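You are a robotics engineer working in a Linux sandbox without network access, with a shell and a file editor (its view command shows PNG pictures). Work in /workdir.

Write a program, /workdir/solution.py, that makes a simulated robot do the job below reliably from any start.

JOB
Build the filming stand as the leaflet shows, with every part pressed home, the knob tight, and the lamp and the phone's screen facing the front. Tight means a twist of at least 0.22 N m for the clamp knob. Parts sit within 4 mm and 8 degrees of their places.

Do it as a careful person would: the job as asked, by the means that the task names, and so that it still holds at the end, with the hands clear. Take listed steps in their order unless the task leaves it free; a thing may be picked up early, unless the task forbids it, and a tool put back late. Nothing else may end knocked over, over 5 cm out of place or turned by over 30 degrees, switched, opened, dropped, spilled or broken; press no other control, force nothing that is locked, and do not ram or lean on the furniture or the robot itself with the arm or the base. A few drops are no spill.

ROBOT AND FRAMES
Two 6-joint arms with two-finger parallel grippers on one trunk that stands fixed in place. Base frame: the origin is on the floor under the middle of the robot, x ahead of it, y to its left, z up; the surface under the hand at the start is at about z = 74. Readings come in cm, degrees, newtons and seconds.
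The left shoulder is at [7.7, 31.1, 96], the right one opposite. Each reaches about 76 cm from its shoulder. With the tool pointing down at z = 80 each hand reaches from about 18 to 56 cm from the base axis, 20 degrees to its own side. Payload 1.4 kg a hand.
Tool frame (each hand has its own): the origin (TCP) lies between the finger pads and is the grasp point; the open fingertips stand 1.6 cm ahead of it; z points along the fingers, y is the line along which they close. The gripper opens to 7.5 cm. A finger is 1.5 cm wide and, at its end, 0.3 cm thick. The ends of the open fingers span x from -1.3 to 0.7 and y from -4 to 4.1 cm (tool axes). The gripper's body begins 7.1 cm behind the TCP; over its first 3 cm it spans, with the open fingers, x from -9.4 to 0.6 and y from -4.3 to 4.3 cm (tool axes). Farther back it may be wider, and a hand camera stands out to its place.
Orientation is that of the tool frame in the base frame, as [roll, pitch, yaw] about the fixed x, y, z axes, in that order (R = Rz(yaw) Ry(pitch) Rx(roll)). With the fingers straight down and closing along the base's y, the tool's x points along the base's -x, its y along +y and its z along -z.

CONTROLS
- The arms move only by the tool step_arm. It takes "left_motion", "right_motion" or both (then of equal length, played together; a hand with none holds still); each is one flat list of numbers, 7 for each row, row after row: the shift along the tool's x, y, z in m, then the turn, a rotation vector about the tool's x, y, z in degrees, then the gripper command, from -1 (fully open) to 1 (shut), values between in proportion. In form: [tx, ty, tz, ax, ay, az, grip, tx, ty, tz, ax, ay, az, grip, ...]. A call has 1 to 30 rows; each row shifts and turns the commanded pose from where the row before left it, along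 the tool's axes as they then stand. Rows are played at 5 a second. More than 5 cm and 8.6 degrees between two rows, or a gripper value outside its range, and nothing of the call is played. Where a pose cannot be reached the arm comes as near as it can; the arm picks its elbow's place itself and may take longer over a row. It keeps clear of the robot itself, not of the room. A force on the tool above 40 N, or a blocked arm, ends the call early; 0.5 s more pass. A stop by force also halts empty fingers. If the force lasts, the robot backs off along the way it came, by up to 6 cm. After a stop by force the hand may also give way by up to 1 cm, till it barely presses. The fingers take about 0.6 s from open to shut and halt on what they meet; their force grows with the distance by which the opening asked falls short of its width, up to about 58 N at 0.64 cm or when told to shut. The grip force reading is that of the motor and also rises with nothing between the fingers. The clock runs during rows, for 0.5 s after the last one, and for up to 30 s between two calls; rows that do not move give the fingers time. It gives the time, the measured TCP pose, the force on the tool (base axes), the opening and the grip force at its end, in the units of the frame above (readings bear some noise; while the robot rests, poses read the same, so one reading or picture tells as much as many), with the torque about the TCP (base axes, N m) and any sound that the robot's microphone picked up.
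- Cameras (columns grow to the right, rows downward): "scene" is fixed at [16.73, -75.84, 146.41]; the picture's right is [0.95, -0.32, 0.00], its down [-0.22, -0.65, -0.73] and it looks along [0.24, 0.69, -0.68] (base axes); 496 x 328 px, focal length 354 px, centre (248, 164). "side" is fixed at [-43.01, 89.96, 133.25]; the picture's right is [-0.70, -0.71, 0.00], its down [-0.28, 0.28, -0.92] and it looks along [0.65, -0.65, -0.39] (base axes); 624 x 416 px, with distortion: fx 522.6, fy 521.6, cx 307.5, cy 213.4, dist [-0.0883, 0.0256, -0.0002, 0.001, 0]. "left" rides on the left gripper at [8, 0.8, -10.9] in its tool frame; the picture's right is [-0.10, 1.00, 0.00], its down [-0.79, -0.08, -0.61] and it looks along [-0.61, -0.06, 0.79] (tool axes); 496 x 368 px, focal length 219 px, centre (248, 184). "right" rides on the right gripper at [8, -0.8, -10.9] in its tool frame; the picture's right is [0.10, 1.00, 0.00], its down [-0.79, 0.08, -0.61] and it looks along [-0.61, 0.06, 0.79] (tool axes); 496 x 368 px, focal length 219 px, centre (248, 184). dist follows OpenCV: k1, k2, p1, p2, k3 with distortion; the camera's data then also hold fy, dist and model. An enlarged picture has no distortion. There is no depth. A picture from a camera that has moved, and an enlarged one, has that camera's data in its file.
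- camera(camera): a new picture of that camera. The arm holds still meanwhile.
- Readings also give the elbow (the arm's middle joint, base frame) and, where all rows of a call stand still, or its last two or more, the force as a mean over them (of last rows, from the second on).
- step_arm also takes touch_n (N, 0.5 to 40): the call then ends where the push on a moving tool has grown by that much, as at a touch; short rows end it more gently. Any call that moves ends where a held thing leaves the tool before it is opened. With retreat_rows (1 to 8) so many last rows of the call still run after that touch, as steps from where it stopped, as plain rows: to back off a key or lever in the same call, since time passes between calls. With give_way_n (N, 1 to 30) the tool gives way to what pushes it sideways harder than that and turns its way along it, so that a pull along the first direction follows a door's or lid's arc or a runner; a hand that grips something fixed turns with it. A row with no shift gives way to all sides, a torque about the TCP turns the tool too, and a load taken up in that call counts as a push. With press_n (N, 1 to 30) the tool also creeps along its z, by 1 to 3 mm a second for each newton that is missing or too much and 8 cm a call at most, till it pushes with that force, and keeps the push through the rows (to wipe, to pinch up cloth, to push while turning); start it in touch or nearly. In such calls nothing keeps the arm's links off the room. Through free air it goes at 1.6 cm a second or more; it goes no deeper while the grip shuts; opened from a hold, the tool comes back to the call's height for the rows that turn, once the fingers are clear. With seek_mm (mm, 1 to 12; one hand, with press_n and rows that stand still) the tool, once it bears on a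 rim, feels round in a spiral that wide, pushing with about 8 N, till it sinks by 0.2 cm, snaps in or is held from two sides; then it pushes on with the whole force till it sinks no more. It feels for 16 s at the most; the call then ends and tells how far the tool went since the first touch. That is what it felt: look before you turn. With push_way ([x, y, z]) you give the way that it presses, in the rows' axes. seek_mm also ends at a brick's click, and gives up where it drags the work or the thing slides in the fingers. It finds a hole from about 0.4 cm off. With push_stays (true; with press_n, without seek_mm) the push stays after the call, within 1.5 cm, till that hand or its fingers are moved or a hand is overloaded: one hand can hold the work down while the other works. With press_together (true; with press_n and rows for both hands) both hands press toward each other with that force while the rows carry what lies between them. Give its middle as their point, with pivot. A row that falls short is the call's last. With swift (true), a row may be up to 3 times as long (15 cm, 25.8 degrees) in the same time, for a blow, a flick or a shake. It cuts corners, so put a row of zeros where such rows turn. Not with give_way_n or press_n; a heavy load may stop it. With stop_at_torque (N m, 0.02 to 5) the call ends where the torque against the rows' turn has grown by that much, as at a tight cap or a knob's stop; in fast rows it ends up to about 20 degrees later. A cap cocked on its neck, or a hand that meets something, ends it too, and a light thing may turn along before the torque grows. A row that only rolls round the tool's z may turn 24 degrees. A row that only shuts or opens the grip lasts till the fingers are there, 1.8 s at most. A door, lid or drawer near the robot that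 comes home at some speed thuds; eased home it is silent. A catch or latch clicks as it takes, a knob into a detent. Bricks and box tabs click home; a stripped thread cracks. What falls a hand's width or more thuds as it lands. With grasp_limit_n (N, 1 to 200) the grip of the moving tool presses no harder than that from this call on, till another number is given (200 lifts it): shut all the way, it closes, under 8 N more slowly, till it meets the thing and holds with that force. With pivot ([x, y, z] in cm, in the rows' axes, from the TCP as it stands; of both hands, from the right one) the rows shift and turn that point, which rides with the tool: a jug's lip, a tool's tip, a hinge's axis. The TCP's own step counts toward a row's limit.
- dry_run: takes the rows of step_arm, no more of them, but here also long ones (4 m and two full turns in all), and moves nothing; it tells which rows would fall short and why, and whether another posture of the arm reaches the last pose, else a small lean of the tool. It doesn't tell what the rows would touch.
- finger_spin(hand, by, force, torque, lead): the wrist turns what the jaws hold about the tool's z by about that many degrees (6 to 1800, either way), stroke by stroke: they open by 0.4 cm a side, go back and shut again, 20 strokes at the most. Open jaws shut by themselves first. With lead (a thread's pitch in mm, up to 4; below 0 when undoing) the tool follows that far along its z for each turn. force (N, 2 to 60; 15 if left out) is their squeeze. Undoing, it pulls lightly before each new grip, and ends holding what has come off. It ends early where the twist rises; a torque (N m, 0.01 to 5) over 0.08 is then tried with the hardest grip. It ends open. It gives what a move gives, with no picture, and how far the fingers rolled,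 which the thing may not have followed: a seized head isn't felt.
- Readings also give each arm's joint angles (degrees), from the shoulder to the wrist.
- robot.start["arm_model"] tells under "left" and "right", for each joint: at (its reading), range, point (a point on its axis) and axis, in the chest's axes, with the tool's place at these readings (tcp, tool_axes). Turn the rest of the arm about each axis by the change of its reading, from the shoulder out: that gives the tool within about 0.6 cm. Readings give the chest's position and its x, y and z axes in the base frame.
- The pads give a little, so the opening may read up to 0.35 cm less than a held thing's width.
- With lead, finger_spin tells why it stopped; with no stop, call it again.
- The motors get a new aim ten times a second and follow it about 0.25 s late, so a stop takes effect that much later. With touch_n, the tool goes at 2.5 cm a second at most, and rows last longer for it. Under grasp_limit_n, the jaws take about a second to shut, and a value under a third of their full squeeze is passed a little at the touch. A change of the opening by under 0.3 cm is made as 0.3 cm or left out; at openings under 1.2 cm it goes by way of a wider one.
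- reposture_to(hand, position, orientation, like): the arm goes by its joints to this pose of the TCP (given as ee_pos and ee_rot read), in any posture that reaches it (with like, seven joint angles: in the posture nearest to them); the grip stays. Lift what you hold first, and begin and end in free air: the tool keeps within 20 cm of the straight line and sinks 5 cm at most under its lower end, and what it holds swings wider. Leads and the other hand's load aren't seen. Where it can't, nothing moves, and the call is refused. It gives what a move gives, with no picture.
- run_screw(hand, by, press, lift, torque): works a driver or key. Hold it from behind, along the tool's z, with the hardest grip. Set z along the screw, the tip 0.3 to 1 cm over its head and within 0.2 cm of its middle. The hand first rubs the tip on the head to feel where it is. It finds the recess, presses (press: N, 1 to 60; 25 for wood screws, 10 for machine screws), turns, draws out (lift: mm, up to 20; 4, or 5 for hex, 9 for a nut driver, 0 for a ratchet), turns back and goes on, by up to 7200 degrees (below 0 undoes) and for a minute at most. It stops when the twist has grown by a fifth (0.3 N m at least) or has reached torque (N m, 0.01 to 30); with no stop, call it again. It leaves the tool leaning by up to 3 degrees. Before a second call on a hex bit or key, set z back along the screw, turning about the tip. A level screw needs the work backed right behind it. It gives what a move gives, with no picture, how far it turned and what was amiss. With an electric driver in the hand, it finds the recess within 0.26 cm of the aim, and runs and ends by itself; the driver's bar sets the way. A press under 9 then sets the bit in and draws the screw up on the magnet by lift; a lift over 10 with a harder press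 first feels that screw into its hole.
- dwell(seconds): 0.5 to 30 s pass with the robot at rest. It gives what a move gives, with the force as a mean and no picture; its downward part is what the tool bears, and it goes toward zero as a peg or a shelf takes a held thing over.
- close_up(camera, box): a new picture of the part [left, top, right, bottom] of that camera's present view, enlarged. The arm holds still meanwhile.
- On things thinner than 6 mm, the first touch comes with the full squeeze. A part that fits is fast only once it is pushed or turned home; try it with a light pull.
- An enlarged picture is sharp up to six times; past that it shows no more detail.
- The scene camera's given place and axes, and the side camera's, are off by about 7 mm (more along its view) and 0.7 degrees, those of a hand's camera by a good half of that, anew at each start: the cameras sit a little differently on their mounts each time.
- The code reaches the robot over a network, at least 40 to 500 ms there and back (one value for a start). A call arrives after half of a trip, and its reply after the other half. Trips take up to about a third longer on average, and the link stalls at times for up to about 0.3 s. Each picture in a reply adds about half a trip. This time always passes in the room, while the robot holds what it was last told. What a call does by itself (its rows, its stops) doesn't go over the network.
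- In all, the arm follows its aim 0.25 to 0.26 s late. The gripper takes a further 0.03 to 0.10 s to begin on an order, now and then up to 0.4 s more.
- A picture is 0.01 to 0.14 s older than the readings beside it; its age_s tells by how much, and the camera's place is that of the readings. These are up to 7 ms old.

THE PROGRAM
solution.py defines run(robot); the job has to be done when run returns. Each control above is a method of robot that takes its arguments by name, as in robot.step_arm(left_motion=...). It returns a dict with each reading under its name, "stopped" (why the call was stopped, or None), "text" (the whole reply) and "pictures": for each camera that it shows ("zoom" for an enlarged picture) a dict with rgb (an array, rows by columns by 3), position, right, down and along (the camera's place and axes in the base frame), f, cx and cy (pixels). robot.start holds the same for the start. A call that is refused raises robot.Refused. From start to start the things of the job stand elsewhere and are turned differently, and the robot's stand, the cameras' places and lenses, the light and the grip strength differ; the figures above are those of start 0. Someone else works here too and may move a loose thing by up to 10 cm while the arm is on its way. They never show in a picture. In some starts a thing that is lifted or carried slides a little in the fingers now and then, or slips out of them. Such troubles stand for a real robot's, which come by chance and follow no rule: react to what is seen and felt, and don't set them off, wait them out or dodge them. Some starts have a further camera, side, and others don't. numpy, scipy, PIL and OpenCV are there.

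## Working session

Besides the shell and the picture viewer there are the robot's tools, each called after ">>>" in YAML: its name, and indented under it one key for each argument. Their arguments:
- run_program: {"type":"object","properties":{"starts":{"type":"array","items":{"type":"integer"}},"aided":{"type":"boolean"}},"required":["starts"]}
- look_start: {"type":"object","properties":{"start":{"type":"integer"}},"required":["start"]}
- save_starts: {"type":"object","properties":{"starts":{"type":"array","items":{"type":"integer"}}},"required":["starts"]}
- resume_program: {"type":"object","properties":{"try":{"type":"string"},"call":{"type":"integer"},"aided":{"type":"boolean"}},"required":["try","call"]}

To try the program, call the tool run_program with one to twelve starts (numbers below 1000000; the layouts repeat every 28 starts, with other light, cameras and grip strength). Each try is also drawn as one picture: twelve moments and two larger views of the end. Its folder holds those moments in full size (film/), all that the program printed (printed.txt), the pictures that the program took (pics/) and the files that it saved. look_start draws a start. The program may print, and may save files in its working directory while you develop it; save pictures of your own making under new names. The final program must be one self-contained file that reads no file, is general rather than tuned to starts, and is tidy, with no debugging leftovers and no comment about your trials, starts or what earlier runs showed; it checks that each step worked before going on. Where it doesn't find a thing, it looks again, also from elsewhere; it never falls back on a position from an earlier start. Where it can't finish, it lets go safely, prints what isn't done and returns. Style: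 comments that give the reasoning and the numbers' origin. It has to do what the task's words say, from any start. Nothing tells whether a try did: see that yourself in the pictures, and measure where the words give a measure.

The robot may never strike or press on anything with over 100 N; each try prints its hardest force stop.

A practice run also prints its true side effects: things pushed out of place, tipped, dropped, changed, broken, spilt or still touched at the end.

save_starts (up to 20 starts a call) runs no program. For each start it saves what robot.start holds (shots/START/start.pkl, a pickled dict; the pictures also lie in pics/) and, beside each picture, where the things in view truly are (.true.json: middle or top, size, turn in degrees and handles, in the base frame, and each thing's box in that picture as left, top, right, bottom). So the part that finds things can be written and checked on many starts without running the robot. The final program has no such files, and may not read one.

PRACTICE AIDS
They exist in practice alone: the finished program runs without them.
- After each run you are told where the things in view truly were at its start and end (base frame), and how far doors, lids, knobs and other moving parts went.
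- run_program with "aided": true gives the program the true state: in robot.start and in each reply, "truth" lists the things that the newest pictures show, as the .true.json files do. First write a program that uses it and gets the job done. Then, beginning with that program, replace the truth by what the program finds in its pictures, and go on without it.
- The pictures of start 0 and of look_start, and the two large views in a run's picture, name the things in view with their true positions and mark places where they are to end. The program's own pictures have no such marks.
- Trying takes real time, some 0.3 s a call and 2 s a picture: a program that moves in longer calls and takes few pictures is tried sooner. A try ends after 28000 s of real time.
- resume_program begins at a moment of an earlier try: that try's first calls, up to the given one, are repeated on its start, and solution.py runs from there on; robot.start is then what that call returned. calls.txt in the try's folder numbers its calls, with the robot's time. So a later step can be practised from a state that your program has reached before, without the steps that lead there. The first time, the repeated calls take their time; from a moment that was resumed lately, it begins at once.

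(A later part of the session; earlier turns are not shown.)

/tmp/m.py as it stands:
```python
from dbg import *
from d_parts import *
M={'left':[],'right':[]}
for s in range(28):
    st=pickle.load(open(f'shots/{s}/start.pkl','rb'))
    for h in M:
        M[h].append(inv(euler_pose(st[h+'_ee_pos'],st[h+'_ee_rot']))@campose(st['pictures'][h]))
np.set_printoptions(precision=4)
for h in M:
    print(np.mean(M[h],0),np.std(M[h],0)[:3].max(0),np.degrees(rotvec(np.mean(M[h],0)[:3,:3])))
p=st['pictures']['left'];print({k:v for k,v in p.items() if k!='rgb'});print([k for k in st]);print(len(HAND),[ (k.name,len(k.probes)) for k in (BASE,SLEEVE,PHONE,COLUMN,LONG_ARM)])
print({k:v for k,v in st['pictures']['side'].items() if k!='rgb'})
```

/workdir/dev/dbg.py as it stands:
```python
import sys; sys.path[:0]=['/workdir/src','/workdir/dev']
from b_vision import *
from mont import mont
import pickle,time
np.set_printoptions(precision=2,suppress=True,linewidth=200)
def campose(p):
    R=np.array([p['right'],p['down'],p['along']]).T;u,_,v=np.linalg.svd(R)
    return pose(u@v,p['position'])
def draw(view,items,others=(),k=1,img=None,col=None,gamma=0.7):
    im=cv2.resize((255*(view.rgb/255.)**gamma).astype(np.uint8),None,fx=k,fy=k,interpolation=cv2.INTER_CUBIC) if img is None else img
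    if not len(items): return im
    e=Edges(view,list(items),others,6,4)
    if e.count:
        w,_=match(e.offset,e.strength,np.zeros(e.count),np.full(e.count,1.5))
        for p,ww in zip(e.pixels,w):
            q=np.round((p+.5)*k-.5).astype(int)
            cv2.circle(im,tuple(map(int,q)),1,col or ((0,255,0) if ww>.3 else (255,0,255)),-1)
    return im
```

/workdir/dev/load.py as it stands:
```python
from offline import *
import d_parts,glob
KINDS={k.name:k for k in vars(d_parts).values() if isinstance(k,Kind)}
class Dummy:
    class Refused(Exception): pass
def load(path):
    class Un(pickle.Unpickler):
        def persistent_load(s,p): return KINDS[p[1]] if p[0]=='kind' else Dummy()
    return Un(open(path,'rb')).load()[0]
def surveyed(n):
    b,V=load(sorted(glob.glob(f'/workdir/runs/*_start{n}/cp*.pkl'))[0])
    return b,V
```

View /workdir/v/a.png

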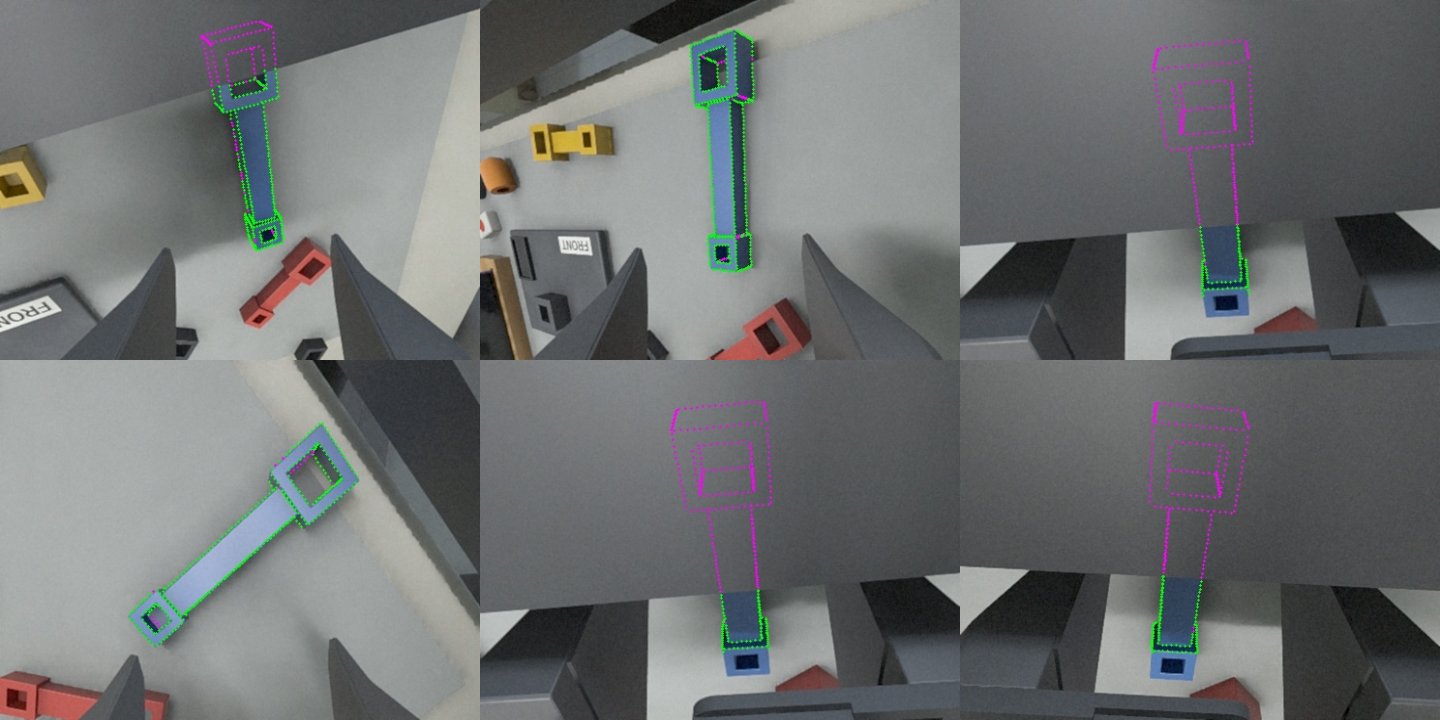

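```bash
cd /workdir; ./l2 122 'STEP microphone' | head -30; ./l2 135 | grep -v "tap\[\|width\|in hand\|direct\|sink\|heard\|push snap\|FIT" | cut -c1-150 | head -120
```

```text
runs/055_start122
[806 t=1511 cpu=151] STEP microphone 
 adopt microphone .40 clear [27.3 -11.3 75.5] tilt 90 1 views
[808 t=1518 cpu=153] GRASP microphone left cost 12.7 slant 27 at [27.3 -11.3 75.5] grip [-.66 -. 5.34]
[809 t=1526 cpu=155] SAYS Trying again: no free way for the left arm.
[810 t=1528 cpu=155] STEP microphone 
[810 t=1528 cpu=156] GRASP microphone left cost 12.7 slant 27 at [27.3 -11.3 75.5] grip [-.66 -. 5.34]
[810 t=1528 cpu=158] SAYS Trying again: no free way for the left arm.
[811 t=1532 cpu=158] STEP microphone afresh
[811 t=1532 cpu=159] GRASP microphone left cost 12.7 slant 27 at [27.3 -11.3 75.5] grip [-.66 -. 5.34]
[811 t=1532 cpu=161] SAYS Trying again: no free way for the left arm.
[812 t=1536 cpu=161] STEP microphone 
[812 t=1536 cpu=161] GRASP microphone left cost 12.7 slant 27 at [27.3 -11.3 75.5] grip [-.66 -. 5.34]
[812 t=1536 cpu=163] SAYS Trying again: no free way for the left arm.
[813 t=1540 cpu=163] STEP microphone afresh
[813 t=1540 cpu=164] GRASP microphone left cost 12.7 slant 27 at [27.3 -11.3 75.5] grip [-.66 -. 5.34]
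[813 t=1540 cpu=166] SAYS Trying again: no free way for the left arm.
[814 t=1544 cpu=166] STEP microphone 
[814 t=1544 cpu=167] GRASP microphone left cost 12.7 slant 27 at [27.3 -11.3 75.5] grip [-.66 -. 5.34]
[814 t=1544 cpu=169] SAYS Trying again: no free way for the left arm.
[814 t=1544 cpu=169] SAYS Giving up: six tries have failed. Not done: microphone, phone, windscreen
runs/055_start135
 adopt work board .00 [46.6 6.5 74.3] tilt 0 1 views
 adopt base .44 clear [50.9 12.4 76.3] tilt 0 14 views
 adopt phone block .44 clear [51.9 -12. 75.7] tilt 0 14 views
 adopt parts block .31 clear [50.3 -26.9 75.7] tilt 0 14 views
 adopt long arm .37 clear [59.3 36.3 75.5] tilt 8 14 views
 adopt short arm .31 clear [32.1 19.5 75.7] tilt 1 14 views
 adopt medium arm .25 clear [39.8 33.9 75.7] tilt 9 14 views
 [31 t=47 cpu=24] collected; missing []
 adopt clamp knob .55 clear [36.5 -8.1 75.6] tilt 0 14 views
 adopt sleeve .38 clear [29.6 8.2 75.5] tilt 0 14 views
 adopt phone .36 clear [51.6 -10. 78.6] tilt 3 14 views
 adopt column .35 clear [64.2 -4.9 75.8] tilt 96 14 views
 adopt sleeve .30 clear [29.8 43. 76.2] tilt 26 14 views
 adopt sleeve .31 clear [38.9 41.9 75.8] tilt 4 14 views
 adopt shutter remote .29 clear [38.4 -35.7 75.2] tilt 2 14 views
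 adopt microphone .25 clear [39.3 -20.5 75.6] tilt 95 14 views
 adopt cradle .24 [51.7 -14.4 77.8] tilt 69 14 views
 adopt windscreen .20 [33. -29.1 76.1] tilt 88 14 views
 adopt lamp .19 [50.3 -30.1 78.7] tilt 1 14 views
 [31 t=47 cpu=42] collected; missing ['leaflet']
 adopt parts block .17 clear [50.3 -27.1 75.7] tilt 0 28 views
 adopt sleeve .42 clear [29.6 8.2 75.6] tilt 1 28 views
 adopt sleeve .39 clear [38.8 41.9 75.7] tilt 1 28 views
 adopt sleeve .47 clear [29.5 43. 75.7] tilt 1 28 views
 adopt short arm .34 clear [32. 19.4 75.7] tilt 2 28 views
 adopt cradle .30 clear [51.6 -13.9 77.1] tilt 2 28 views
 adopt long arm .30 clear [59.2 36.4 75.7] tilt 1 28 views
 adopt phone .26 clear [51.6 -10. 78.7] tilt 2 28 views
 adopt column .25 clear [64.2 -5. 75.7] tilt 95 28 views
 adopt microphone .23 clear [39.2 -20.5 75.7] tilt 95 28 views
 adopt medium arm .22 [39.7 33.8 75.8] tilt 13 28 views
 adopt lamp .13 [50.3 -29.7 79.3] tilt 2 28 views
 adopt shutter remote .13 clear [46.4 5.6 77.7] tilt 84 28 views
 [68 t=178 cpu=77] collected; missing ['leaflet', 'windscreen']
 adopt short arm .38 clear [32. 19.5 75.7] tilt 1 46 views
 adopt long arm .37 clear [59.3 36.5 75.6] tilt 1 46 views
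 adopt medium arm .34 clear [39.9 34. 75.7] tilt 1 46 views
 adopt cradle .27 clear [51.6 -13.9 77.] tilt 4 46 views
 adopt column .16 clear [64.2 -5. 75.7] tilt 95 46 views
 adopt phone .15 clear [52.1 -10.2 78.3] tilt 1 46 views
 adopt microphone .13 clear [39.1 -20.6 75.8] tilt 95 46 views
 [125 t=378 cpu=119] collected; missing ['leaflet', 'parts block', 'windscreen', 'lamp', 'shutter remote']
 adopt leaflet .13 clear [82.9 -10. 87.7] tilt 31 61 views
 adopt long arm .41 clear [59.3 36.4 75.6] tilt 0 61 views
 adopt short arm .39 clear [32.1 19.5 75.7] tilt 1 61 views
 adopt medium arm .35 clear [39.9 34. 75.7] tilt 1 61 views
 adopt cradle .31 clear [51.6 -14. 77.1] tilt 1 61 views
 adopt microphone .17 clear [39.1 -20.7 75.8] tilt 95 61 views
 adopt phone .16 clear [51.6 -10.1 78.5] tilt 2 61 views
 adopt column .14 clear [64.2 -5. 75.7] tilt 95 61 views
 [169 t=543 cpu=174] collected; missing ['parts block', 'windscreen', 'lamp', 'shutter remote']
[169 t=543 cpu=174] STEP base
 adopt base .40 clear [49.5 11.7 76.4] tilt 0 1 views
 adopt short arm .25 clear [31.2 18.6 75.7] tilt 1 1 views
[173 t=580 cpu=176] GRASP short arm left cost .9 slant 1 at [31.2 18.6 75.7] grip [. . 1.95]
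[187 t=608 cpu=177] PUT [45.81 53.65 74.03]
 adopt sleeve .36 clear [29.6 8.2 75.7] tilt 1 1 views
[199 t=626 cpu=178] GRASP sleeve left cost .8 slant 1 at [29.6 8.2 75.7] grip [-. . 1.9]
[211 t=641 cpu=181] PUT [30.39 -5.22 74.51]
[219 t=654 cpu=182] GRASP base left cost .9 slant 5 at [49.5 11.7 76.4] grip [-.06 2.5 3.1]
 [235 t=694 cpu=182] dragged off [-3.23 1.3 . . . .01]
 adopt base .30 clear [34.7 13.1 76.4] tilt 0 1 views
[237 t=697 cpu=183] GRASP base left cost .7 slant 0 at [34.7 13.1 76.4] grip [-. 2.5 3.1]
 [249 t=723 cpu=184] dragged off [-.4 -.45 . -. . .68]
 adopt base .30 clear [35.2 12.6 76.4] tilt 0 1 views
[251 t=726 cpu=185] STEP shutter remote 
[251 t=726 cpu=185] SEEK shutter remote
 notfound shutter remote .05
 notfound shutter remote .05
 notfound shutter remote .10
 notfound shutter remote .10
 notfound shutter remote .10
 notfound shutter remote .08
[312 t=864 cpu=195] SAYS Trying again: no shutter remote is to be seen.
[313 t=870 cpu=195] STEP shutter remote 
[313 t=870 cpu=195] SEEK shutter remote
 notfound shutter remote .07
 notfound shutter remote .07
 adopt shutter remote .33 clear [38.5 -35.8 75.2] tilt 1 14 views
 adopt shutter remote .30 clear [38.5 -35.9 75.4] tilt 0 1 views
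[343 t=930 cpu=200] GRASP shutter remote right cost 1.9 slant 0 at [38.5 -35.9 75.4] grip [-. -. 2.25]
 [375 t=966 cpu=202] left high .06 true [31.3, 5.4, 76.7] yaw 90.0 tilt 0 est-true [-.05 -.51 .]
[375 t=966 cpu=202] STEP column 
 adopt column .21 clear [63.8 -5.4 75.7] tilt 96 1 views
 adopt column .12 clear [63.6 -5.2 75.5] tilt 97 2 views
 adopt column .26 clear [63.6 -5.2 75.5] tilt 96 3 views
[382 t=985 cpu=215] GRASP column left cost 13.4 slant 49 skew at [63.6 -5.2 75.5] grip [-1.23 -.53 .98]
[396 t=1027 cpu=216] GRASP column right cost 5.8 slant 57 at [46.9 -16.1 96.2] grip [-.24 . 10.66]
[398 t=1032 cpu=216] SAYS Trying again: the column is not where it was.
 [401 t=1036.9] step_arm {} stopped: None {'right hand out of reach, approached as far as the arm can': 'row 10 (row 10: joint 4 at its end (1 is at t
[401 t=1037 cpu=216] STEP column 
[403 t=1041 cpu=216] GRASP column right cost 5.8 slant 64 at [45.8 -12.7 94.4] grip [-.24 . 10.66]
[406 t=1045 cpu=216] SAYS Trying again: the column is not where it was.
[409 t=1052 cpu=216] STEP column afresh
[409 t=1052 cpu=217] PUT [29.54 -14.14 76.21]
 adopt column .22 clear [34.7 -22.3 74.8] tilt 94 1 views
 adopt column .27 clear [34.6 -22.7 76.] tilt 94 2 views
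[430 t=1091 cpu=221] GRASP column right cost 4.7 slant 6 at [34.6 -22.7 76.] grip [-.69 . 5.88]
[442 t=1112 cpu=222] GRASP column left cost 4.5 slant 63 at [43.9 -6.5 92.2] grip [-.06 -. 10.7]
 [491 t=1176 cpu=225] left high .03 true [37.3, 12.2, 83.6] yaw -180.0 tilt 0 est-true [.48 .25 .1]
[491 t=1176 cpu=225] STEP sleeve 
[491 t=1176 cpu=225] GRASP sleeve left cost 3.5 slant 15 at [30.4 -5.5 75.4] grip [. -.18 1.88]
 [530 t=1233 cpu=230] left high -.01 true [37.2, 12.3, 79.3] yaw -180.0 tilt 0 est-true [.58 .18 .14]
[530 t=1233 cpu=230] STEP short arm 
[530 t=1233 cpu=230] GRASP short arm left cost 2.8 slant 20 at [43. 55.9 75.] grip [.24 . 1.91]
 [571 t=1291 cpu=235] left high -.04 true [37.3, 15.7, 81.1] yaw -90.0 tilt 2 est-true [.51 .3 .17]
[571 t=1291 cpu=235] STEP sleeve 
 adopt sleeve .30 clear [39.1 41.8 75.7] tilt 2 1 views
[573 t=1295 cpu=236] GRASP sleeve left cost 2.7 slant 3 at [39.1 41.8 75.7] grip [.06 . 1.9]
 [605 t=1337 cpu=240] left high .00 true [37.3, 12.2, 83.2] yaw .0 tilt 2 est-true [.5 .27 .06]
[605 t=1337 cpu=240] STEP long arm 
 adopt long arm .24 clear [59.5 36.4 75.8] tilt 4 1 views
 adopt long arm .32 clear [59.5 36.4 75.7] tilt 1 2 views
[609 t=1350 cpu=243] GRASP long arm left cost 14.6 slant 30 at [59.5 36.4 75.7] grip [.35 . 1.86]
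[620 t=1366 cpu=244] PUT [56. 24.28 74.62]
[627 t=1377 cpu=245] GRASP long arm left cost 2.0 slant 0 at [54.9 30. 75.6] grip [-. . 1.95]
 [669 t=1433 cpu=249] left high .05 true [37.3, 6.7, 84.9] yaw -90.0 tilt 3 est-true [.49 .26 .25]
[669 t=1433 cpu=249] STEP sleeve 
 adopt sleeve .38 clear [29.8 42.8 75.7] tilt 1 1 views
```

```bash
cd /workdir; ./l2 135 'STEP lamp' 'settle\|CHECK' 170 | head -48; sed -n '/^class Search/,$p' src/i_search.py
```

```text
runs/055_start135
[966 t=1995 cpu=290] STEP lamp 
[966 t=1995 cpu=290] SEEK lamp
 notfound lamp .05
 notfound lamp .06
 adopt lamp .25 clear [49.6 -33.1 76.9] tilt 91 14 views
 o228 [999] lamp sup .31 n 116 d [.45 .07 .43 .22 -1.04 -.49] true [49.8, -30.3, 78.7] yaw -91.0 tilt 0 est-true [-.22 -2.84 -1.77]
 adopt lamp .25 [50.1 -27.9 78.3] tilt 89 1 views
 o229 [1001] lamp sup .50 n 111 d [-.04 -.2 .23 -.5 -.16 .36] true [49.8, -30.3, 78.7] yaw -91.0 tilt 0 est-true [.29 2.23 -.34]
 adopt lamp .27 [49.9 -32.1 78.6] tilt 84 2 views
 o230 [1003] lamp sup .30 n 257 d [.08 .13 .13 -.61 -.26 .71] true [49.8, -30.3, 78.7] yaw -91.0 tilt 0 est-true [.15 -1.82 -.13]
 adopt lamp .17 clear [50. -30.3 78.6] tilt 86 3 views
[1003 t=2079 cpu=299] GRASP lamp right cost 6.9 slant 8 at [50. -30.3 78.6] grip [-2.9 -.06 4.3]
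 o231 [1005] lamp sup .42 n 481 d [.59 -.05 -.2 2.41 -1.33 -.86] true [49.8, -30.3, 78.7] yaw -91.0 tilt 0 est-true [.65 -.12 -.23]
[1021 t=2101 cpu=299] SAYS Trying again: the fingers did not close on the lamp as planned.
[1024 t=2104 cpu=299] STEP lamp 
 o232 [1026] lamp sup .65 n 109 d [-.04 .8 .04 -.02 1.27 1.39] true [50.1, -29.8, 78.7] yaw -91.0 tilt 0 est-true [.54 .2 -.23]
 adopt lamp .16 [51.1 -30.1 78.3] tilt 76 1 views
 o233 [1028] lamp sup .17 n 143 d [-.01 .2 .16 2.8 -.45 .93] true [50.1, -29.8, 78.7] yaw -91.0 tilt 0 est-true [1.03 -.28 -.37]
 notfound lamp .06
[1028 t=2113 cpu=300] SEEK lamp
 notfound lamp .07
 notfound lamp .06
 adopt lamp .20 [67. 63. 77.4] tilt 86 14 views
 notfound lamp .12
 notfound lamp .07
 adopt lamp .28 [67. 63. 77.4] tilt 86 14 views
 notfound lamp .12
 notfound lamp .08
 adopt lamp .12 [80.2 -57.2 77.1] tilt 91 14 views
 notfound lamp .09
 notfound lamp .07
 notfound lamp .11
[1099 t=2279 cpu=318] SAYS Trying again: the lamp is nowhere to be seen.
[1100 t=2284 cpu=318] STEP lamp afresh
 notfound lamp .10
 notfound lamp .06
[1105 t=2294 cpu=319] SEEK lamp
 adopt lamp .14 [50.2 -32.5 78.] tilt 89 2 views
 o242 [1112] lamp sup .44 n 110 d [.27 .07 .3 -.24 .57 .95] true [50.1, -29.8, 78.7] yaw -91.0 tilt 0 est-true [.08 -2.72 -.73]
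 adopt lamp .27 [50.3 -28. 78.2] tilt 89 1 views
 o243 [1114] lamp sup .49 n 233 d [.08 -.21 .14 -1.43 -.6 -.01] true [50.1, -29.8, 78.7] yaw -91.0 tilt 0 est-true [.23 1.76 -.51]
 adopt lamp .17 [50.3 -28.2 78.3] tilt 87 2 views
 o244 [1116] lamp sup .37 n 264 d [.06 . .55 2.04 .59 -.19] true [50.1, -29.8, 78.7] yaw -91.0 tilt 0 est-true [.19 1.64 -.37]
 adopt lamp .13 clear [50.2 -29.7 78.2] tilt 90 3 views
[1116 t=2320 cpu=323] GRASP lamp right cost 6.6 slant 5 at [50.2 -29.7 78.2] grip [-2.9 -.06 4.3]
 o245 [1118] lamp sup .45 n 480 d [.7 -.22 -.05 .36 -2. .38] true [50.1, -29.8, 78.7] yaw -91.0 tilt 0 est-true [.57 -.12 -.56]
[1134 t=2343 cpu=323] SAYS Trying again: the fingers did not close on the lamp as planned.
class Search:
    """A search for things in some views. askew: by how many degrees their camera may still be out."""

    def __init__(self, bench, views, tumbled=False, askew=0.0):
        self.bench, self.tumbled, self.askew, self.clues = bench, tumbled, askew, [Clues(view, bench) for view in views]
        self._map_heights()

    def _map_heights(self):
        """Heights of what a thing may lie on, on a grid of 0.25 cm; each is shrunk by one cell."""
        self.heights = np.full((480, 720), TABLE, np.float32)
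        solids = [apply(t.T, solid.corners) for t in self.bench.standing() if t.kind is not LEAFLET for solid in t.kind.body.solids]
        for corners in sorted(solids, key=lambda corners: corners[:, 2].max()):
            # Nothing lies on what is as narrow and tall as the stand or the phone.
            if corners[:, 2].max() < BOARD + 4:
                cv2.fillConvexPoly(self.heights, cv2.convexHull(np.int32(4 * corners[:, [1, 0]] + (360.5, 0.5))), corners[:, 2].max())
        self.heights = cv2.erode(self.heights, np.ones((3, 3), np.uint8))

    def level(self, points):
        cells = np.clip(np.rint(4 * points[..., :2] + (0, 360)), 0, (479, 719)).astype(int)
        return self.heights[cells[..., 0], cells[..., 1]]

    def dropped(self, kind, poses):
        probes = apply(poses, kind.probes[:120])
        poses = poses.copy()
        poses[:, 2, 3] += (self.level(probes) - probes[..., 2]).max(1)
        return poses

    def odds(self, kind, poses):
        """Unless it has fallen, a thing needs more evidence for lying otherwise than steadily or standing in a hole."""
        return np.where((np.abs(poses[:, 2, 2] - kind.rests[0][2, 2]) < 0.5) | (poses[:, 2, 2] > 0.9) | self.tumbled, 1, 0.7)

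    def matches(self, kind, poses, tolerance, clues=None):
        """For each pose: how well its edges match, and how well its colours do. What no view shows matches poorly."""
        sums = np.tile(np.array([[[0.06], [0.3]], [[0.06], [0.3]], [[0.06], [0.1]]]), len(poses))
        middles = apply(poses, kind.shape.middle[None])[:, 0]
        for clue in clues or self.clues:
            view = clue.view
            margin = kind.shape.reach * view.f / np.linalg.norm(middles - view.camera[:3, 3], axis=1)
            near = np.flatnonzero(view.holds(view.project(middles), -0.7 * margin[:, None]))
            if len(near):
                sums[..., near] += clue.judge(kind, poses[near], tolerance)
        edges, colours, halo = sums[:, 0] / sums[:, 1]
        return edges, (0.2 + 0.8 * colours) * (0.3 + 0.7 * halo)

    def judge(self, kind, poses, tolerance, clues=None):
        return np.prod(self.matches(kind, poses, tolerance, clues), 0) * self.odds(kind, poses)

    def unlike(self, kind, poses, scores, count):
        """The best few poses that differ from each other."""
        order, chosen = np.argsort(-scores), []
        marks = kind.shape.middle + 0.6 * np.diag(kind.shape.high - kind.shape.middle)
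        places = apply(poses[order], marks)
        while len(order) and len(chosen) < count:
            chosen.append(order[0])
            twins = apply(poses[order[0]] @ kind.symmetries, marks)
            far = np.linalg.norm(places[:, None] - twins, axis=-1).max(2).min(1) > 0.4 + 0.15 * kind.shape.reach
            order, places = order[far], places[far]
        return poses[chosen]

    def flattened(self, kind, T):
        """A pose laid flat in the nearest of the kind's ways to rest, and the angle that this takes."""
        ups = (np.array(kind.rests)[:, None] @ kind.symmetries)[..., 2, :3].reshape(-1, 3) @ T[:3, :3].T
        flat = about(apply(T, kind.shape.middle), swing(ups[ups[:, 2].argmax()], Z)) @ T
        return self.dropped(kind, flat[None])[0], apart(T, flat)[1]

    def refine(self, kind, poses, lean):
        """Let each pose creep toward a better match, leaning too if it may."""
        reach, middle = kind.shape.reach, kind.shape.middle
        for scale in (1.0, 0.8, 0.6, 0.4, 0.25):
            step = scale * (0.25 + 0.04 * reach)
            trials = np.repeat(poses, 40, 0)
            noise = RANDOM.normal(size=(len(trials), 5)) * (RANDOM.random((len(trials), 5)) < 0.6)
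            noise[::40] = 0
            centres = apply(trials, middle[None])[:, 0] + step * noise[:, :3] * (1, 1, 0)
            trials[:, :3, :3] = rotations(noise[:, [3, 4, 2]] * (0.15 * scale * lean, 0.15 * scale * lean, step / reach)) @ trials[:, :3, :3]
            trials[:, :3, 3] = centres - trials[:, :3, :3] @ middle
            trials = self.dropped(kind, trials)
            scores = self.judge(kind, trials, 0.6 * step).reshape(-1, 40)
            poses = trials.reshape(-1, 40, 4, 4)[np.arange(len(poses)), scores.argmax(1)]
        return poses, scores.max(1)

    def showing(self, kind, T, share=0.25):
        """The views that hold a good part of a thing at a pose, the sharpest first."""
        probes = apply(T, kind.probes)
        views = [(clue.view, clue.view.holds(clue.view.project(probes)).mean()) for clue in self.clues]
        views.sort(key=lambda pair: -pair[1] ** 2 * pair[0].f / norm(pair[0].camera[:3, 3] - T[:3, 3]))
        return [view for view, part in views if part > share]

    def best(self, kind, *hints):
        """The likeliest pose of one more thing of this kind, as a fit with a score; hints are tried as well."""
        self._map_heights()
        tolerance, guesses = 0.15 + 0.03 * kind.shape.reach, []
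        for clue in self.clues:
            clue.explain(self.bench.standing())
            # The phone can only stand in its slot, unless it has fallen.
            poses = clue.guess(kind, self.bench, self.level) if kind is not PHONE or self.tumbled else ()
            if len(poses):
                guesses += list(poses[np.argsort(-self.judge(kind, poses, tolerance, [clue]))[:150]])
        poses = [block.T @ hole @ turn(Z, angle) for holder, hole in HOLES.get(kind, []) for block in self.bench.all(holder)
                 for angle in range(0, 90 if kind is PHONE else 360 // kind.turns, 90)]
        if poses:
            poses = list(self.unlike(kind, np.array(poses), self.judge(kind, np.array(poses), tolerance), 2))
        results = [self.weigh(kind, T, 1) for T in poses + list(hints)]
        if guesses:
            guesses, leans = self.dropped(kind, np.array(guesses)), kind not in SUPPORTS and kind is not LEAFLET
            guesses = self.unlike(kind, guesses, self.judge(kind, guesses, tolerance), 12)
            for lean in range(1 + leans):
                leaders = self.unlike(kind, *self.refine(kind, guesses, lean), 2)
                # A thing turned end for end or on its back has much the same outline, so these are tried too.
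                flips = [about(kind.shape.middle, turn(axis, 180)) for axis in (X, Y, Z)]
                flips = [T for T in leaders[0] @ np.array(flips)
                         if kind is not LEAFLET and max(rest[2, :3] @ T[2, :3] for rest in kind.rests) > 0.8]
                for T in self.unlike(kind, *self.refine(kind, np.array([*leaders, *flips]), lean), 3):
                    results.append(self.weigh(kind, T, 4 if lean else 0.7))
                    # Leaning takes more evidence where nothing known props the thing up.
                    flat, angle = self.flattened(kind, results[-1].T)
                    laid = self.dropped(kind, results[-1].T[None])[0]
                    if lean and apply(laid, kind.shape.middle)[2] > apply(flat, kind.shape.middle)[2] - 0.05:
                        results[-1].score *= 0.72
        best = max(results, key=lambda result: result.score, default=Fit(None, None, None, 0, 0))
        # It is clear how the thing lies unless another way to lie at that place fits nearly as well.
        rivals = [r.score for r in results if norm(np.ptp(apply(np.array([r.T, best.T]), kind.shape.middle[None]), axis=0)) < 3
                  and min(apart(r.T, best.T @ S)[1] for S in kind.symmetries) > 25]
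        best.clear = best.score > 1.25 * max(rivals, default=0) and (kind not in BACKS or self.facing(kind, best.T) > 0.08)
        return best

    def weigh(self, kind, T, lean):
        """Fit a pose, which may lean by some degrees, and score it. Each view may be 1 mm out, so each has its own say."""
        views, items, hiders = self.showing(kind, T, 0.1)[:5], [(kind.shape, np.eye(4))], self.bench.hiders()
        if kind in BACKS and self.facing(kind, T) < 0:
            T = T @ turn(Z, 180)
        play = 0.2 + 0.02 * kind.shape.reach
        cov = spread(play, play, play, lean + self.askew, lean + self.askew, 3)
        # To a camera that is askew, a thing on the table is nearer or further than it seems.
        sight = math.radians(self.askew) * (T[:3, 3] - self.clues[0].view.camera[:3, 3])
        cov[:3, :3] += np.outer(sight, sight)
        result = fit(views, items, T, cov, hiders)
        singles = [fit([view], items, result.T, spread(0.1, 0.1, 0.1, 0.4, 0.4, 0.4), hiders, rounds=2) for view in views]
        support = sum(f.support * f.count for f in singles) / (10 + sum(f.count for f in singles))
        # Colour has already picked the candidates; between them, edges tell best.
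        (edges,), (look,) = self.matches(kind, result.T[None], 0.1)
        result.score = support * edges ** 2 * math.sqrt(look) * self.odds(kind, result.T[None])[0]
        return result

    def facing(self, kind, T):
        """Above 0 if the views show the back's colour on the back rather than on the front."""
        colour, back = BACKS[kind]
        evidence, hiders = 0.0, self.bench.hiders(*self.bench.all(kind))
        for clue, side in itertools.product(self.clues, (1, -1)):
            points = apply(T, np.array(back) * (1, side, 1))
            squarely = max(0, side * T[:3, 1] @ unit(clue.view.camera[:3, 3] - points.mean(0)) - 0.15)
            alike = likeness(clue.hsv[clue.at(clue.view.project(points))], COLOURS[colour])
            evidence += side * squarely * np.mean((alike - 0.45) * clue.view.unhidden(points, hiders))
        return evidence

    def admit(self, views):
        """Take in more views, and let the known things in them correct their cameras."""
        for view in views:
            view.camera = view.eye.T
            self.clues.append(Clues(view, self.bench))
            self.check(view)

    def check(self, view):
        for thing in sorted(self.bench.standing(), key=lambda t: -t.shape.reach):
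            if thing.kind is WORK_BOARD or thing.sure and view.holds(view.project(apply(thing.T, thing.kind.probes))).mean() > 0.25:
                self.bench.observe(view, thing, least=0.45)

    def collect(self, kinds, least):
        """Seek things of these kinds; returns the kinds that were not found.

        The large ones come first, for parts lie on them, and the leaflet has pictures of parts. Then
        the best fit is always believed first, so that no weak one covers another thing.
        """
        missing = []
        for large in (True, False):
            wanted, fits = [kind for kind in kinds if (kind in SUPPORTS or kind is LEAFLET) == large], {}
            while wanted:
                for kind in wanted:
                    fits[kind] = fits.get(kind) or self.best(PHONE_IN_BLOCK if kind is PHONE_BLOCK else kind)
                kind = max(wanted, key=lambda k: fits[k].score)
                if fits[kind].score < least:
                    break
                wanted.remove(kind)
                thing = self.adopt(kind, fits.pop(kind))
                fits = {k: f for k, f in fits.items()
                        if not f.score or thing.kind.body.distance(apply(inv(thing.T) @ f.T, k.probes)).min() > 0.3}
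            missing += wanted
        return missing

    def settled(self, kind, T):
        """A fitted pose laid on what is under it, flat if it nearly is, and how far that may be out."""
        laid, angle = self.flattened(kind, T)
        flat = kind in SUPPORTS or angle < 3.5
        if not flat:
            laid = self.dropped(kind, T[None])[0]
        if kind in SUPPORTS:
            return laid, spread(2, 2, 0.03, 0.1, 0.1, 3)
        # What would have to be lifted far for that stands in a hole.
        if laid[2, 3] > T[2, 3] + 0.9:
            return T, spread(2, 2, 0.3, 5, 5, 5)
        return laid, spread(2, 2, 0.1, 2, 2, 5) if flat else spread(2, 2, 0.1 + 0.03 * kind.shape.reach, 5, 5, 5)

    def adopt(self, kind, result, thing=None):
        """Believe a fit: tie the thing to the camera that shows it best, then let the other views check it."""
        bench, views = self.bench, self.showing(kind, result.T)
        T, cov = self.settled(kind, result.T)
        if thing is None:
            thing = Thing(kind, bench.room, T, cov)
            bench.things.append(thing)
        thing.reset(bench.room, T, cov)
        thing.sure = result.clear and result.score > 0.38
        for view in views[:1]:
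            H = thing.jacobian(T[:3, 3]) - view.eye.jacobian(T[:3, 3])
            bench.belief.update(H, inv(result.cov), inv(result.cov) @ between(T, result.T), spread(0.06, 0.06, 0.1, 0.5, 0.5, 0.4))
        for view in views[1:5]:
            bench.observe(view, thing)
        return thing


def find_board(clue):
    """The board's edges are faint, but all round them its grey is bluer and darker than the table's beige."""
    view, along = clue.view, (np.arange(14) + 0.5) / 7 - 1
    rims = [[(42 * a, s * (17.5 + out), 0) for a in along] for out in (-1.2, 1.2) for s in (1, -1)]
    ends = [[(s * (42 + out), 17.5 * a, 0) for a in along] for out in (-1.2, 1.2) for s in (1, -1)]
    pairs = np.concatenate([np.reshape(rims, (2, -1, 3)), np.reshape(ends, (2, -1, 3))], 1)
    # A plan of the table in cells of 0.5 cm, from x = -20 and y = -90.
    pixels = view.project(np.dstack([*np.mgrid[-20:110:0.5, -90:90:0.5], np.full((260, 360), BOARD - 0.3)]))
    plan = np.log(view.sample(pixels, 1.0) + 5)
    blue, light = plan[..., 2] - plan[..., 0], np.where(clue.open[clue.at(pixels)], plan[..., 1], np.nan)
    x, y = (np.ravel(cells)[:, None] for cells in np.mgrid[90:180, 110:250])
    best = 0.0, None
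    for yaw in np.arange(-110, -69.9, 1.25):
        inside, outside = ((x + dx, y + dy) for dx, dy, _ in np.rint(2 * apply(turn(Z, yaw), pairs)).astype(int).transpose(0, 2, 1))
        bluer, darker = blue[inside] - blue[outside], light[outside] - light[inside]
        score = ((bluer > 0.05) & (bluer < 0.3) & (darker > 0.03) & (darker < 0.45)).mean(1)
        near = score > score.max() - 0.03
        if score.max() > best[0]:
            best = score.max(), shift(np.median(x[near]) / 2 - 20, np.median(y[near]) / 2 - 90, TABLE) @ turn(Z, yaw)
    return best
```

```bash
cd /workdir; ls runs/055_start135/pics | head -45 | tr '\n' ' '; cat dev/m.py; cat dev/w1.py | head -20; sed -n '/^class Clues/,/^class Search/p' src/i_search.py
```

```text
000_left.json 000_left.png 000_right.json 000_right.png 000_scene.json 000_scene.png 000_side.json 000_side.png 001_zoom.json 001_zoom.png 005_zoom.json 005_zoom.png 009_zoom.json 009_zoom.png 010_zoom.json 010_zoom.png 011_zoom.json 011_zoom.png 012_zoom.json 012_zoom.png 013_zoom.json 013_zoom.png 014_zoom.json 014_zoom.png 015_zoom.json 015_zoom.png 016_zoom.json 016_zoom.png 019_zoom.json 019_zoom.png 021_zoom.json 021_zoom.png 024_zoom.json 024_zoom.png 026_zoom.json 026_zoom.png 029_zoom.json 029_zoom.png 031_zoom.json 031_zoom.png 035_zoom.json 035_zoom.png 038_zoom.json 038_zoom.png 041_zoom.json # m.py run-folder out cols size files...
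import sys,glob
from dbg import *
d=sorted(glob.glob('/workdir/runs/*'+sys.argv[1]))[-1]
ims=[]
for f in sys.argv[4:]:
    p=glob.glob(f'{d}/{f}*.jpg')+glob.glob(f'{d}/pics/{f}*.png')+glob.glob(f'{d}/film/{f}*.png')
    ims.append(cv2.imread(sorted(p)[0])[...,::-1].copy())
w=int(sys.argv[3]);mont(ims,'v/a.png',int(sys.argv[2]),size=(w,w*3//4))
from offline import *
import json,glob
def V(run,n):
    calls=[int(l.split()[0]) for l in open(f'/workdir/runs/{run}/calls.txt') if 'close_up' in l];f=sorted(glob.glob(f'/workdir/runs/{run}/pics/*_zoom.png'),key=lambda f:int(f.split('/')[-1][:-9]))[calls.index(n)];p=json.load(open(f[:-3]+'json'));p['rgb']=cv2.imread(f)[...,::-1].copy();return View(p,campose(p))
if __name__=='__main__':
  ims=[]
  for run,n in (('042_start70',1058),('042_start70',1077),('042_start70',1089),('042_start74',1196),('042_start74',1222),('042_start74',1238),('042_start74',1239),('042_start74',1203)):
    v=V(run,n);hsv=cv2.cvtColor(v.rgb,cv2.COLOR_RGB2HSV);m=(hsv[...,1]>130)&(hsv[...,0]<16)&(hsv[...,0]>7)
    m=cv2.morphologyEx(np.uint8(m),cv2.MORPH_OPEN,np.ones((9,9)));_,_,st,_=cv2.connectedComponentsWithStats(m);x,y,w,h,_=st[1+st[1:,4].argmax()]
    r=int(max(w,h)*.65);c=cv2.getRectSubPix(v.rgb,(2*r,2*r),(float(x+w/2),float(y+h/2)));ims.append(cv2.resize((255*(c/255)**.6).astype(np.uint8),(300,300),interpolation=cv2.INTER_CUBIC))
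  mont(ims,'v/a.png',4)
class Clues:
    """A view's edges and colours, and the part of it that the robot and the known things account for."""

    def __init__(self, view, bench):
        self.view = view
        image = view.smooth(0.8)
        gx, gy = (cv2.Sobel(image, cv2.CV_32F, *order, scale=0.25) for order in ((1, 0), (0, 1)))
        size = np.hypot(gx, gy)
        gx, gy = (np.take_along_axis(g, size.argmax(2)[..., None], 2)[..., 0] for g in (gx, gy))
        floor = 2.5 * np.percentile(size.max(2), 35) + 0.04 * image.mean(2)
        edges = cv2.Canny(np.int16(100 * gx / floor), np.int16(100 * gy / floor), 60, 110, L2gradient=True) > 0
        # The direction of an edge is averaged over some pixels, as twice its angle.
        doubled = cv2.GaussianBlur(np.dstack([gx * gx - gy * gy, 2 * gx * gy]), (0, 0), 1.5)
        angle = (np.arctan2(doubled[..., 1], doubled[..., 0]) / 2 + math.pi / 2) % math.pi
        self.pixels, self.angles = np.argwhere(edges)[:, ::-1], angle[edges]
        # nearness[k]: pixels to the next edge that runs within 17 degrees of k eighths of a half turn.
        self.nearness = np.array([np.minimum(cv2.distanceTransform(
            np.uint8(~(edges & (np.abs((angle * 8 / math.pi - k + 4) % 8 - 4) < 0.75))), cv2.DIST_L2, 3), 255)
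            for k in range(8)], np.uint8)
        self.explain(bench.standing())
        grid = np.mgrid[:view.size[0]:6, :view.size[1]:6].reshape(2, -1).T
        ground = view.ground(grid, BOARD)
        grid = grid[bench.on_table(ground) & self.bare[grid[:, 1], grid[:, 0]] & ~TRUNK.hides(ground, view.camera[:3, 3])]
        # Colours are taken against the bench top's grey. That is a little above the median, for most parts are darker.
        # A view that shows little of the bench goes by the camera's last one.
        if len(grid) > 1000 or view.name not in bench.greys:
            bench.greys[view.name] = np.percentile(image[grid[:, 1], grid[:, 0]] if len(grid) > 20 else image.reshape(-1, 3), 60, axis=0)
        self.hsv = np.uint8(np.minimum(cv2.cvtColor(image / bench.greys[view.name], cv2.COLOR_RGB2HSV) * (1 / 1.5, 250, 80), 255))

    def explain(self, things):
        view = self.view
        view.camera = view.eye.T
        known, filled = np.zeros((2, *view.size[::-1]), np.uint8)

        def fill(mask, shape, T):
            for solid in shape.solids:
                corners = apply(T, solid.corners)
                if (apply(inv(view.camera), corners)[:, 2] > 0).any():
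                    cv2.fillConvexPoly(mask, cv2.convexHull(np.int32(view.project(corners).round())), 1)

        for shape, T in view.covers:
            fill(known, shape, view.camera @ T)
        for centre, radius in view.balls:
            depth = apply(inv(view.camera), centre)[2]
            if depth > radius:
                cv2.circle(known, np.int32(view.project(centre)).tolist(), int(view.f * radius / depth), 1, -1)
        for thing in things:
            if thing.kind is not WORK_BOARD:
                fill(filled if thing.kind in SUPPORTS else known, thing.kind.body, thing.T)
            if thing.kind in SUPPORTS:
                points, along, _, _ = thing.kind.shape.outline(apply(inv(thing.T), view.camera[:3, 3]), 2)
                ends = apply(thing.T, points[:, None] + along[:, None] * thing.kind.shape.step * np.array([[-1], [1]]))
                cv2.polylines(known, np.int32(view.project(ends).round()), False, 1)
        self.open = cv2.dilate(known, np.ones((5, 5), np.uint8)) == 0
        self.open[[0, -1]] = self.open[:, [0, -1]] = False
        self.bare = self.open & (filled == 0)

    def at(self, pixels):
        pixels = np.clip(np.rint(pixels), 0, self.view.size - 1).astype(int)
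        return pixels[..., 1], pixels[..., 0]

    def judge(self, kind, poses, tolerance):
        """For each pose: the matched and the open share of its edges, of its faces and of its surroundings."""
        view, look = self.view, looks(kind)
        T = (inv(view.camera) @ poses).astype(np.float32)
        middle = apply(T, kind.shape.middle[None])[:, 0]
        seen = np.argmin(np.einsum("nij,ni->nj", T[:, :3, :3], middle) @ DIRECTIONS.T, 1)
        points, along, faces = apply(T, look.edges[seen]), look.along[seen] @ np.swapaxes(T[:, :3, :3], 1, 2), apply(T, look.faces[seen])
        depth = np.maximum(points[..., 2:], 1)
        flat = points[..., :2] / depth
        run = along[..., :2] - flat * along[..., 2:]
        at = self.at(flat * view.f + view.centre)
        off = self.nearness[(np.rint(np.arctan2(run[..., 1], run[..., 0]) * (8 / math.pi)).astype(int) % 8, *at)]
        edges, edges_open = np.exp(-0.5 * (off / (1 + tolerance * view.f / depth[..., 0])) ** 2), self.open[at]
        at = self.at(faces[..., :2] / np.maximum(faces[..., 2:], 1) * view.f + view.centre)
        colours = likeness(self.hsv[at], look.ranges[seen])
        terms = (edges, edges_open), (colours[:, :24], self.open[at][:, :24]), (colours[:, 24:], self.bare[at][:, 24:])
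        return np.array([[(value * counts).mean(1), counts.mean(1)] for value, counts in terms])

    def guess(self, kind, bench, level):
        """Poses in which one of the kind's level edges lies on an open edge beside one of its colours."""
        view, look = self.view, looks(kind)
        if kind is LEAFLET:
            # It is full of edges; but it stands behind the board and faces the robot.
            return np.array([bench.board.T @ shift(x, y) @ turn(Z, yaw) @ kind.rests[0]
                             for x, y, yaw in RANDOM.uniform((-25, 24, -15), (25, 44, 15), (2500, 3))])
        seeds = np.flatnonzero(self.open[self.at(self.pixels)] & bench.on_table(view.ground(self.pixels, BOARD + 1)))
        across = np.c_[-np.sin(self.angles[seeds]), np.cos(self.angles[seeds])]
        beside = self.hsv[self.at(self.pixels[seeds] + np.multiply.outer((-3, 3), across))]
        seeds = seeds[np.max([likeness(beside, COLOURS[key]) for key in look.keys], (0, 1), initial=0) > 0.7]
        if len(seeds) < 15:
            return np.zeros((0, 4, 4))
        seeds = RANDOM.choice(seeds, min(6 * len(seeds), 12000 if kind.shape.reach > 20 else 3500))
        pixels, angles = self.pixels[seeds], self.angles[seeds]
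        # The first rest is the most common one. Now and then a small thing leans on another.
        poses = np.array(kind.rests)[RANDOM.integers(len(kind.rests), size=len(seeds)) * (RANDOM.random(len(seeds)) < 0.7)]
        leans = RANDOM.uniform(-0.6, 0.6, len(seeds)) * (RANDOM.random(len(seeds)) < 0.25) * (kind.shape.reach < 8.5)
        poses[:, :3] = rotations(leans[:, None] * np.eye(3)[RANDOM.integers(2, size=len(seeds))]) @ poses[:, :3]
        poses[:, 2, 3] -= apply(poses, kind.body.corners)[..., 2].min(1)
        side = RANDOM.choice(np.flatnonzero(DIRECTIONS[:, 2] > 0.5), len(seeds))
        seen = np.argmax(np.einsum("nij,ni->nj", poses[:, :3, :3], DIRECTIONS[side]) @ DIRECTIONS.T, 1)
        along = look.along[seen] @ np.swapaxes(poses[:, :3, :3], 1, 2)
        rows, which = np.arange(len(seeds)), (RANDOM.random(along.shape[:2]) * (np.abs(along[..., 2]) < 0.3)).argmax(1)
        point, along = apply(poses, look.edges[seen, which][:, None])[:, 0], along[rows, which]
        height = level(view.ground(pixels, BOARD + point[:, 2])) + point[:, 2]
        spot = view.ground(pixels, height)
        run = view.ground(pixels + np.c_[np.cos(angles), np.sin(angles)], height) - spot
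        yaw = np.arctan2(run[:, 1], run[:, 0]) - np.arctan2(along[:, 1], along[:, 0]) + math.pi * RANDOM.integers(2, size=len(seeds))
        motion = np.tile(np.eye(4), (len(seeds), 1, 1))
        motion[:, :3, :3] = rotations(np.outer(yaw, Z))
        motion[:, :3, 3] = spot - apply(motion, point[:, None])[:, 0]
        return motion @ poses


class Search:
```

```bash
cd /workdir; ./py dev/m.py 055_start135 5 300 $(ls runs/055_start135/pics | grep zoom.png | sed -n '11,30p' | cut -c1-3)
```

```text
(no output)
```

View /workdir/v/a.png

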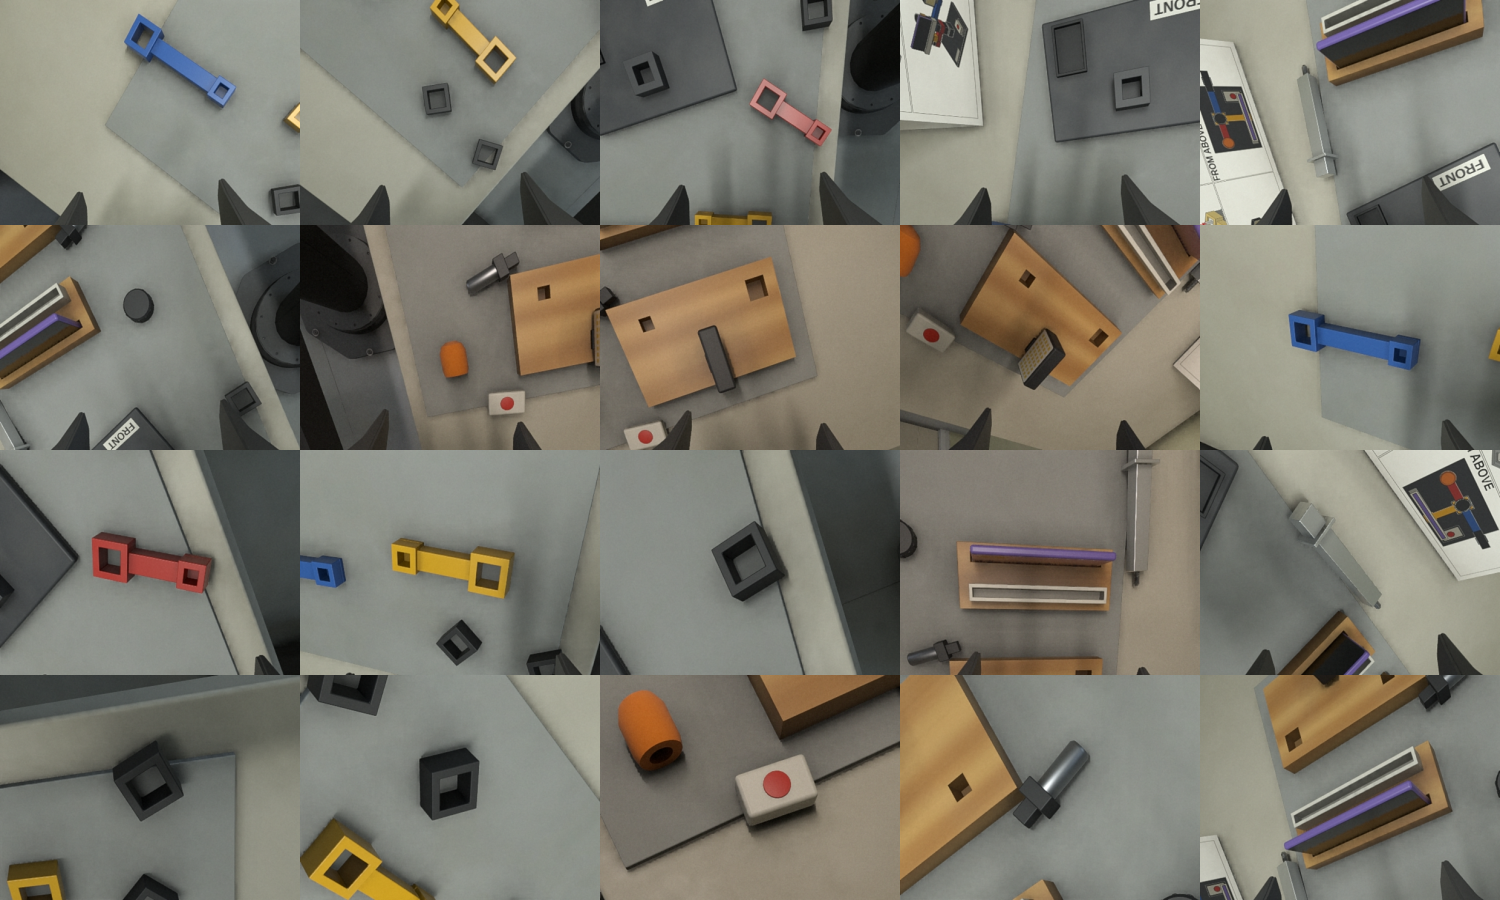

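```bash
cd /workdir; cat s4; cat dev/s4.py | head -60; grep -E "^  o[0-9]+ \[(3[0-9]|4[0-9]|5[0-9]|6[0-8])\]" runs/055_start135/log.txt | cut -c1-110 | sed 's/  */ /g' | head -50
```

```text
#!/bin/bash
cd /workdir; a=(${@:-41 42 43 45 47 49 50 52 54 56 59 62 68 100 101 102 103 104}); h=$(( (${#a[@]}+1)/2 ))
./py dev/s4.py ${a[@]:0:$h} > /tmp/o1 2>&1 & ./py dev/s4.py ${a[@]:$h} > /tmp/o2 2>&1; wait; cat /tmp/o1 /tmp/o2 | sed "s, 0\.\([0-9][0-9]\), \1,g; s, ;,;,g"
# offline take_stock on recorded views: s4.py START... (env TRACE=1, ALL=1, PIC=1)
from load import *
import j_scout,os,glob,re,harness
from j_scout import Scout
from s2 import err
def stock(n):
    for d in sorted(glob.glob(f'/workdir/runs/*_start{n}'))[::-1]:
        m=re.search(r'CHECKPOINT (\d+) stock',open(d+'/log.txt').read())
        if m:
            class Un(pickle.Unpickler):
                def persistent_load(s,p): return harness.KINDS[p[1]] if p[0]=='kind' else None
            sc,far,near=Un(open(f'{d}/cp{m[1]}.pkl','rb')).load()[0]
            for t in sc.bench.things: t.shape=t.kind.shape
            return sc,far,near
    b,V=surveyed(n)
    for v in V[:7]: v.covers.append((TRUNK,inv(v.camera)))
    return Scout(b),V[1:7],V[7:]
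def run(n):
    sc,far,near=stock(n);b=sc.bench;t0=time.time();o=[];adopt,admit,place=Search.adopt,Search.admit,Scout.calibrate
    def logged(s,k,r):
        e=err(b,k,r.T,n)
        if e or os.environ.get('ALL'): o.append(f"{k.name[:7]} {r.score:.2f}{'c'*int(r.clear)} {e};")
        return adopt(s,k,r)
    def adm(s,v):
        return admit(s,v)
    def off():
        e=[t.middle-min((u['centre'] for u in fulltruth(n%28) if NAMES[u['name']] is t.kind),key=lambda c:norm(c-t.middle)) for t in b.things if t.kind not in(LEAFLET,WORK_BOARD)]
        return np.median(e,0)[:2].round(1) if e else ''
    def pl(s,groups):
        best,up=Search.best,b.belief.update;seen=[];used=[]
        def bs(q,k):
            r=best(q,k)
            if r.score>.2: seen.append(f'{q.clues[0].view.name[0]}{k.name[:3]}{r.score*100:.0f}')
            return r
        Search.best=bs;b.belief.update=lambda *a:(used.append(1),up(*a));place(s,groups);Search.best=best;del b.belief.update
        d=[b.belief.covariance(v.eye.jacobian(v.ground(v.size/2,BOARD))-far[2].eye.jacobian(v.ground(v.size/2,BOARD))) for v in near]
        o.append(f'[{len(used)}/{len(seen)} d{max(math.sqrt(c[0,0]+c[1,1]) for c in d):.1f}]')
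        if os.environ.get('TRACE'): print(*seen)
    Search.admit,Search.adopt,Scout.calibrate=adm,logged,pl
    search,missing=sc.take_stock(far,near);Search.admit,Search.adopt,Scout.calibrate=admit,adopt,place
    print(n,f'{time.time()-t0:.0f}s off',off(),*o,*['NO '+k.name for k in missing],'doubt',sum(not getattr(t,'sure',0) for t in b.things)-1,flush=True)
    if os.environ.get('PIC'):
        for v in far+near: v.camera=v.eye.T
        mont([draw(v,[(t.kind.shape,t.T) for t in b.things if t.kind is not WORK_BOARD]) for v in near],'v/a.png',4,size=(400,300))
if __name__=='__main__':
    for n in sys.argv[1:]: run(int(n))
```

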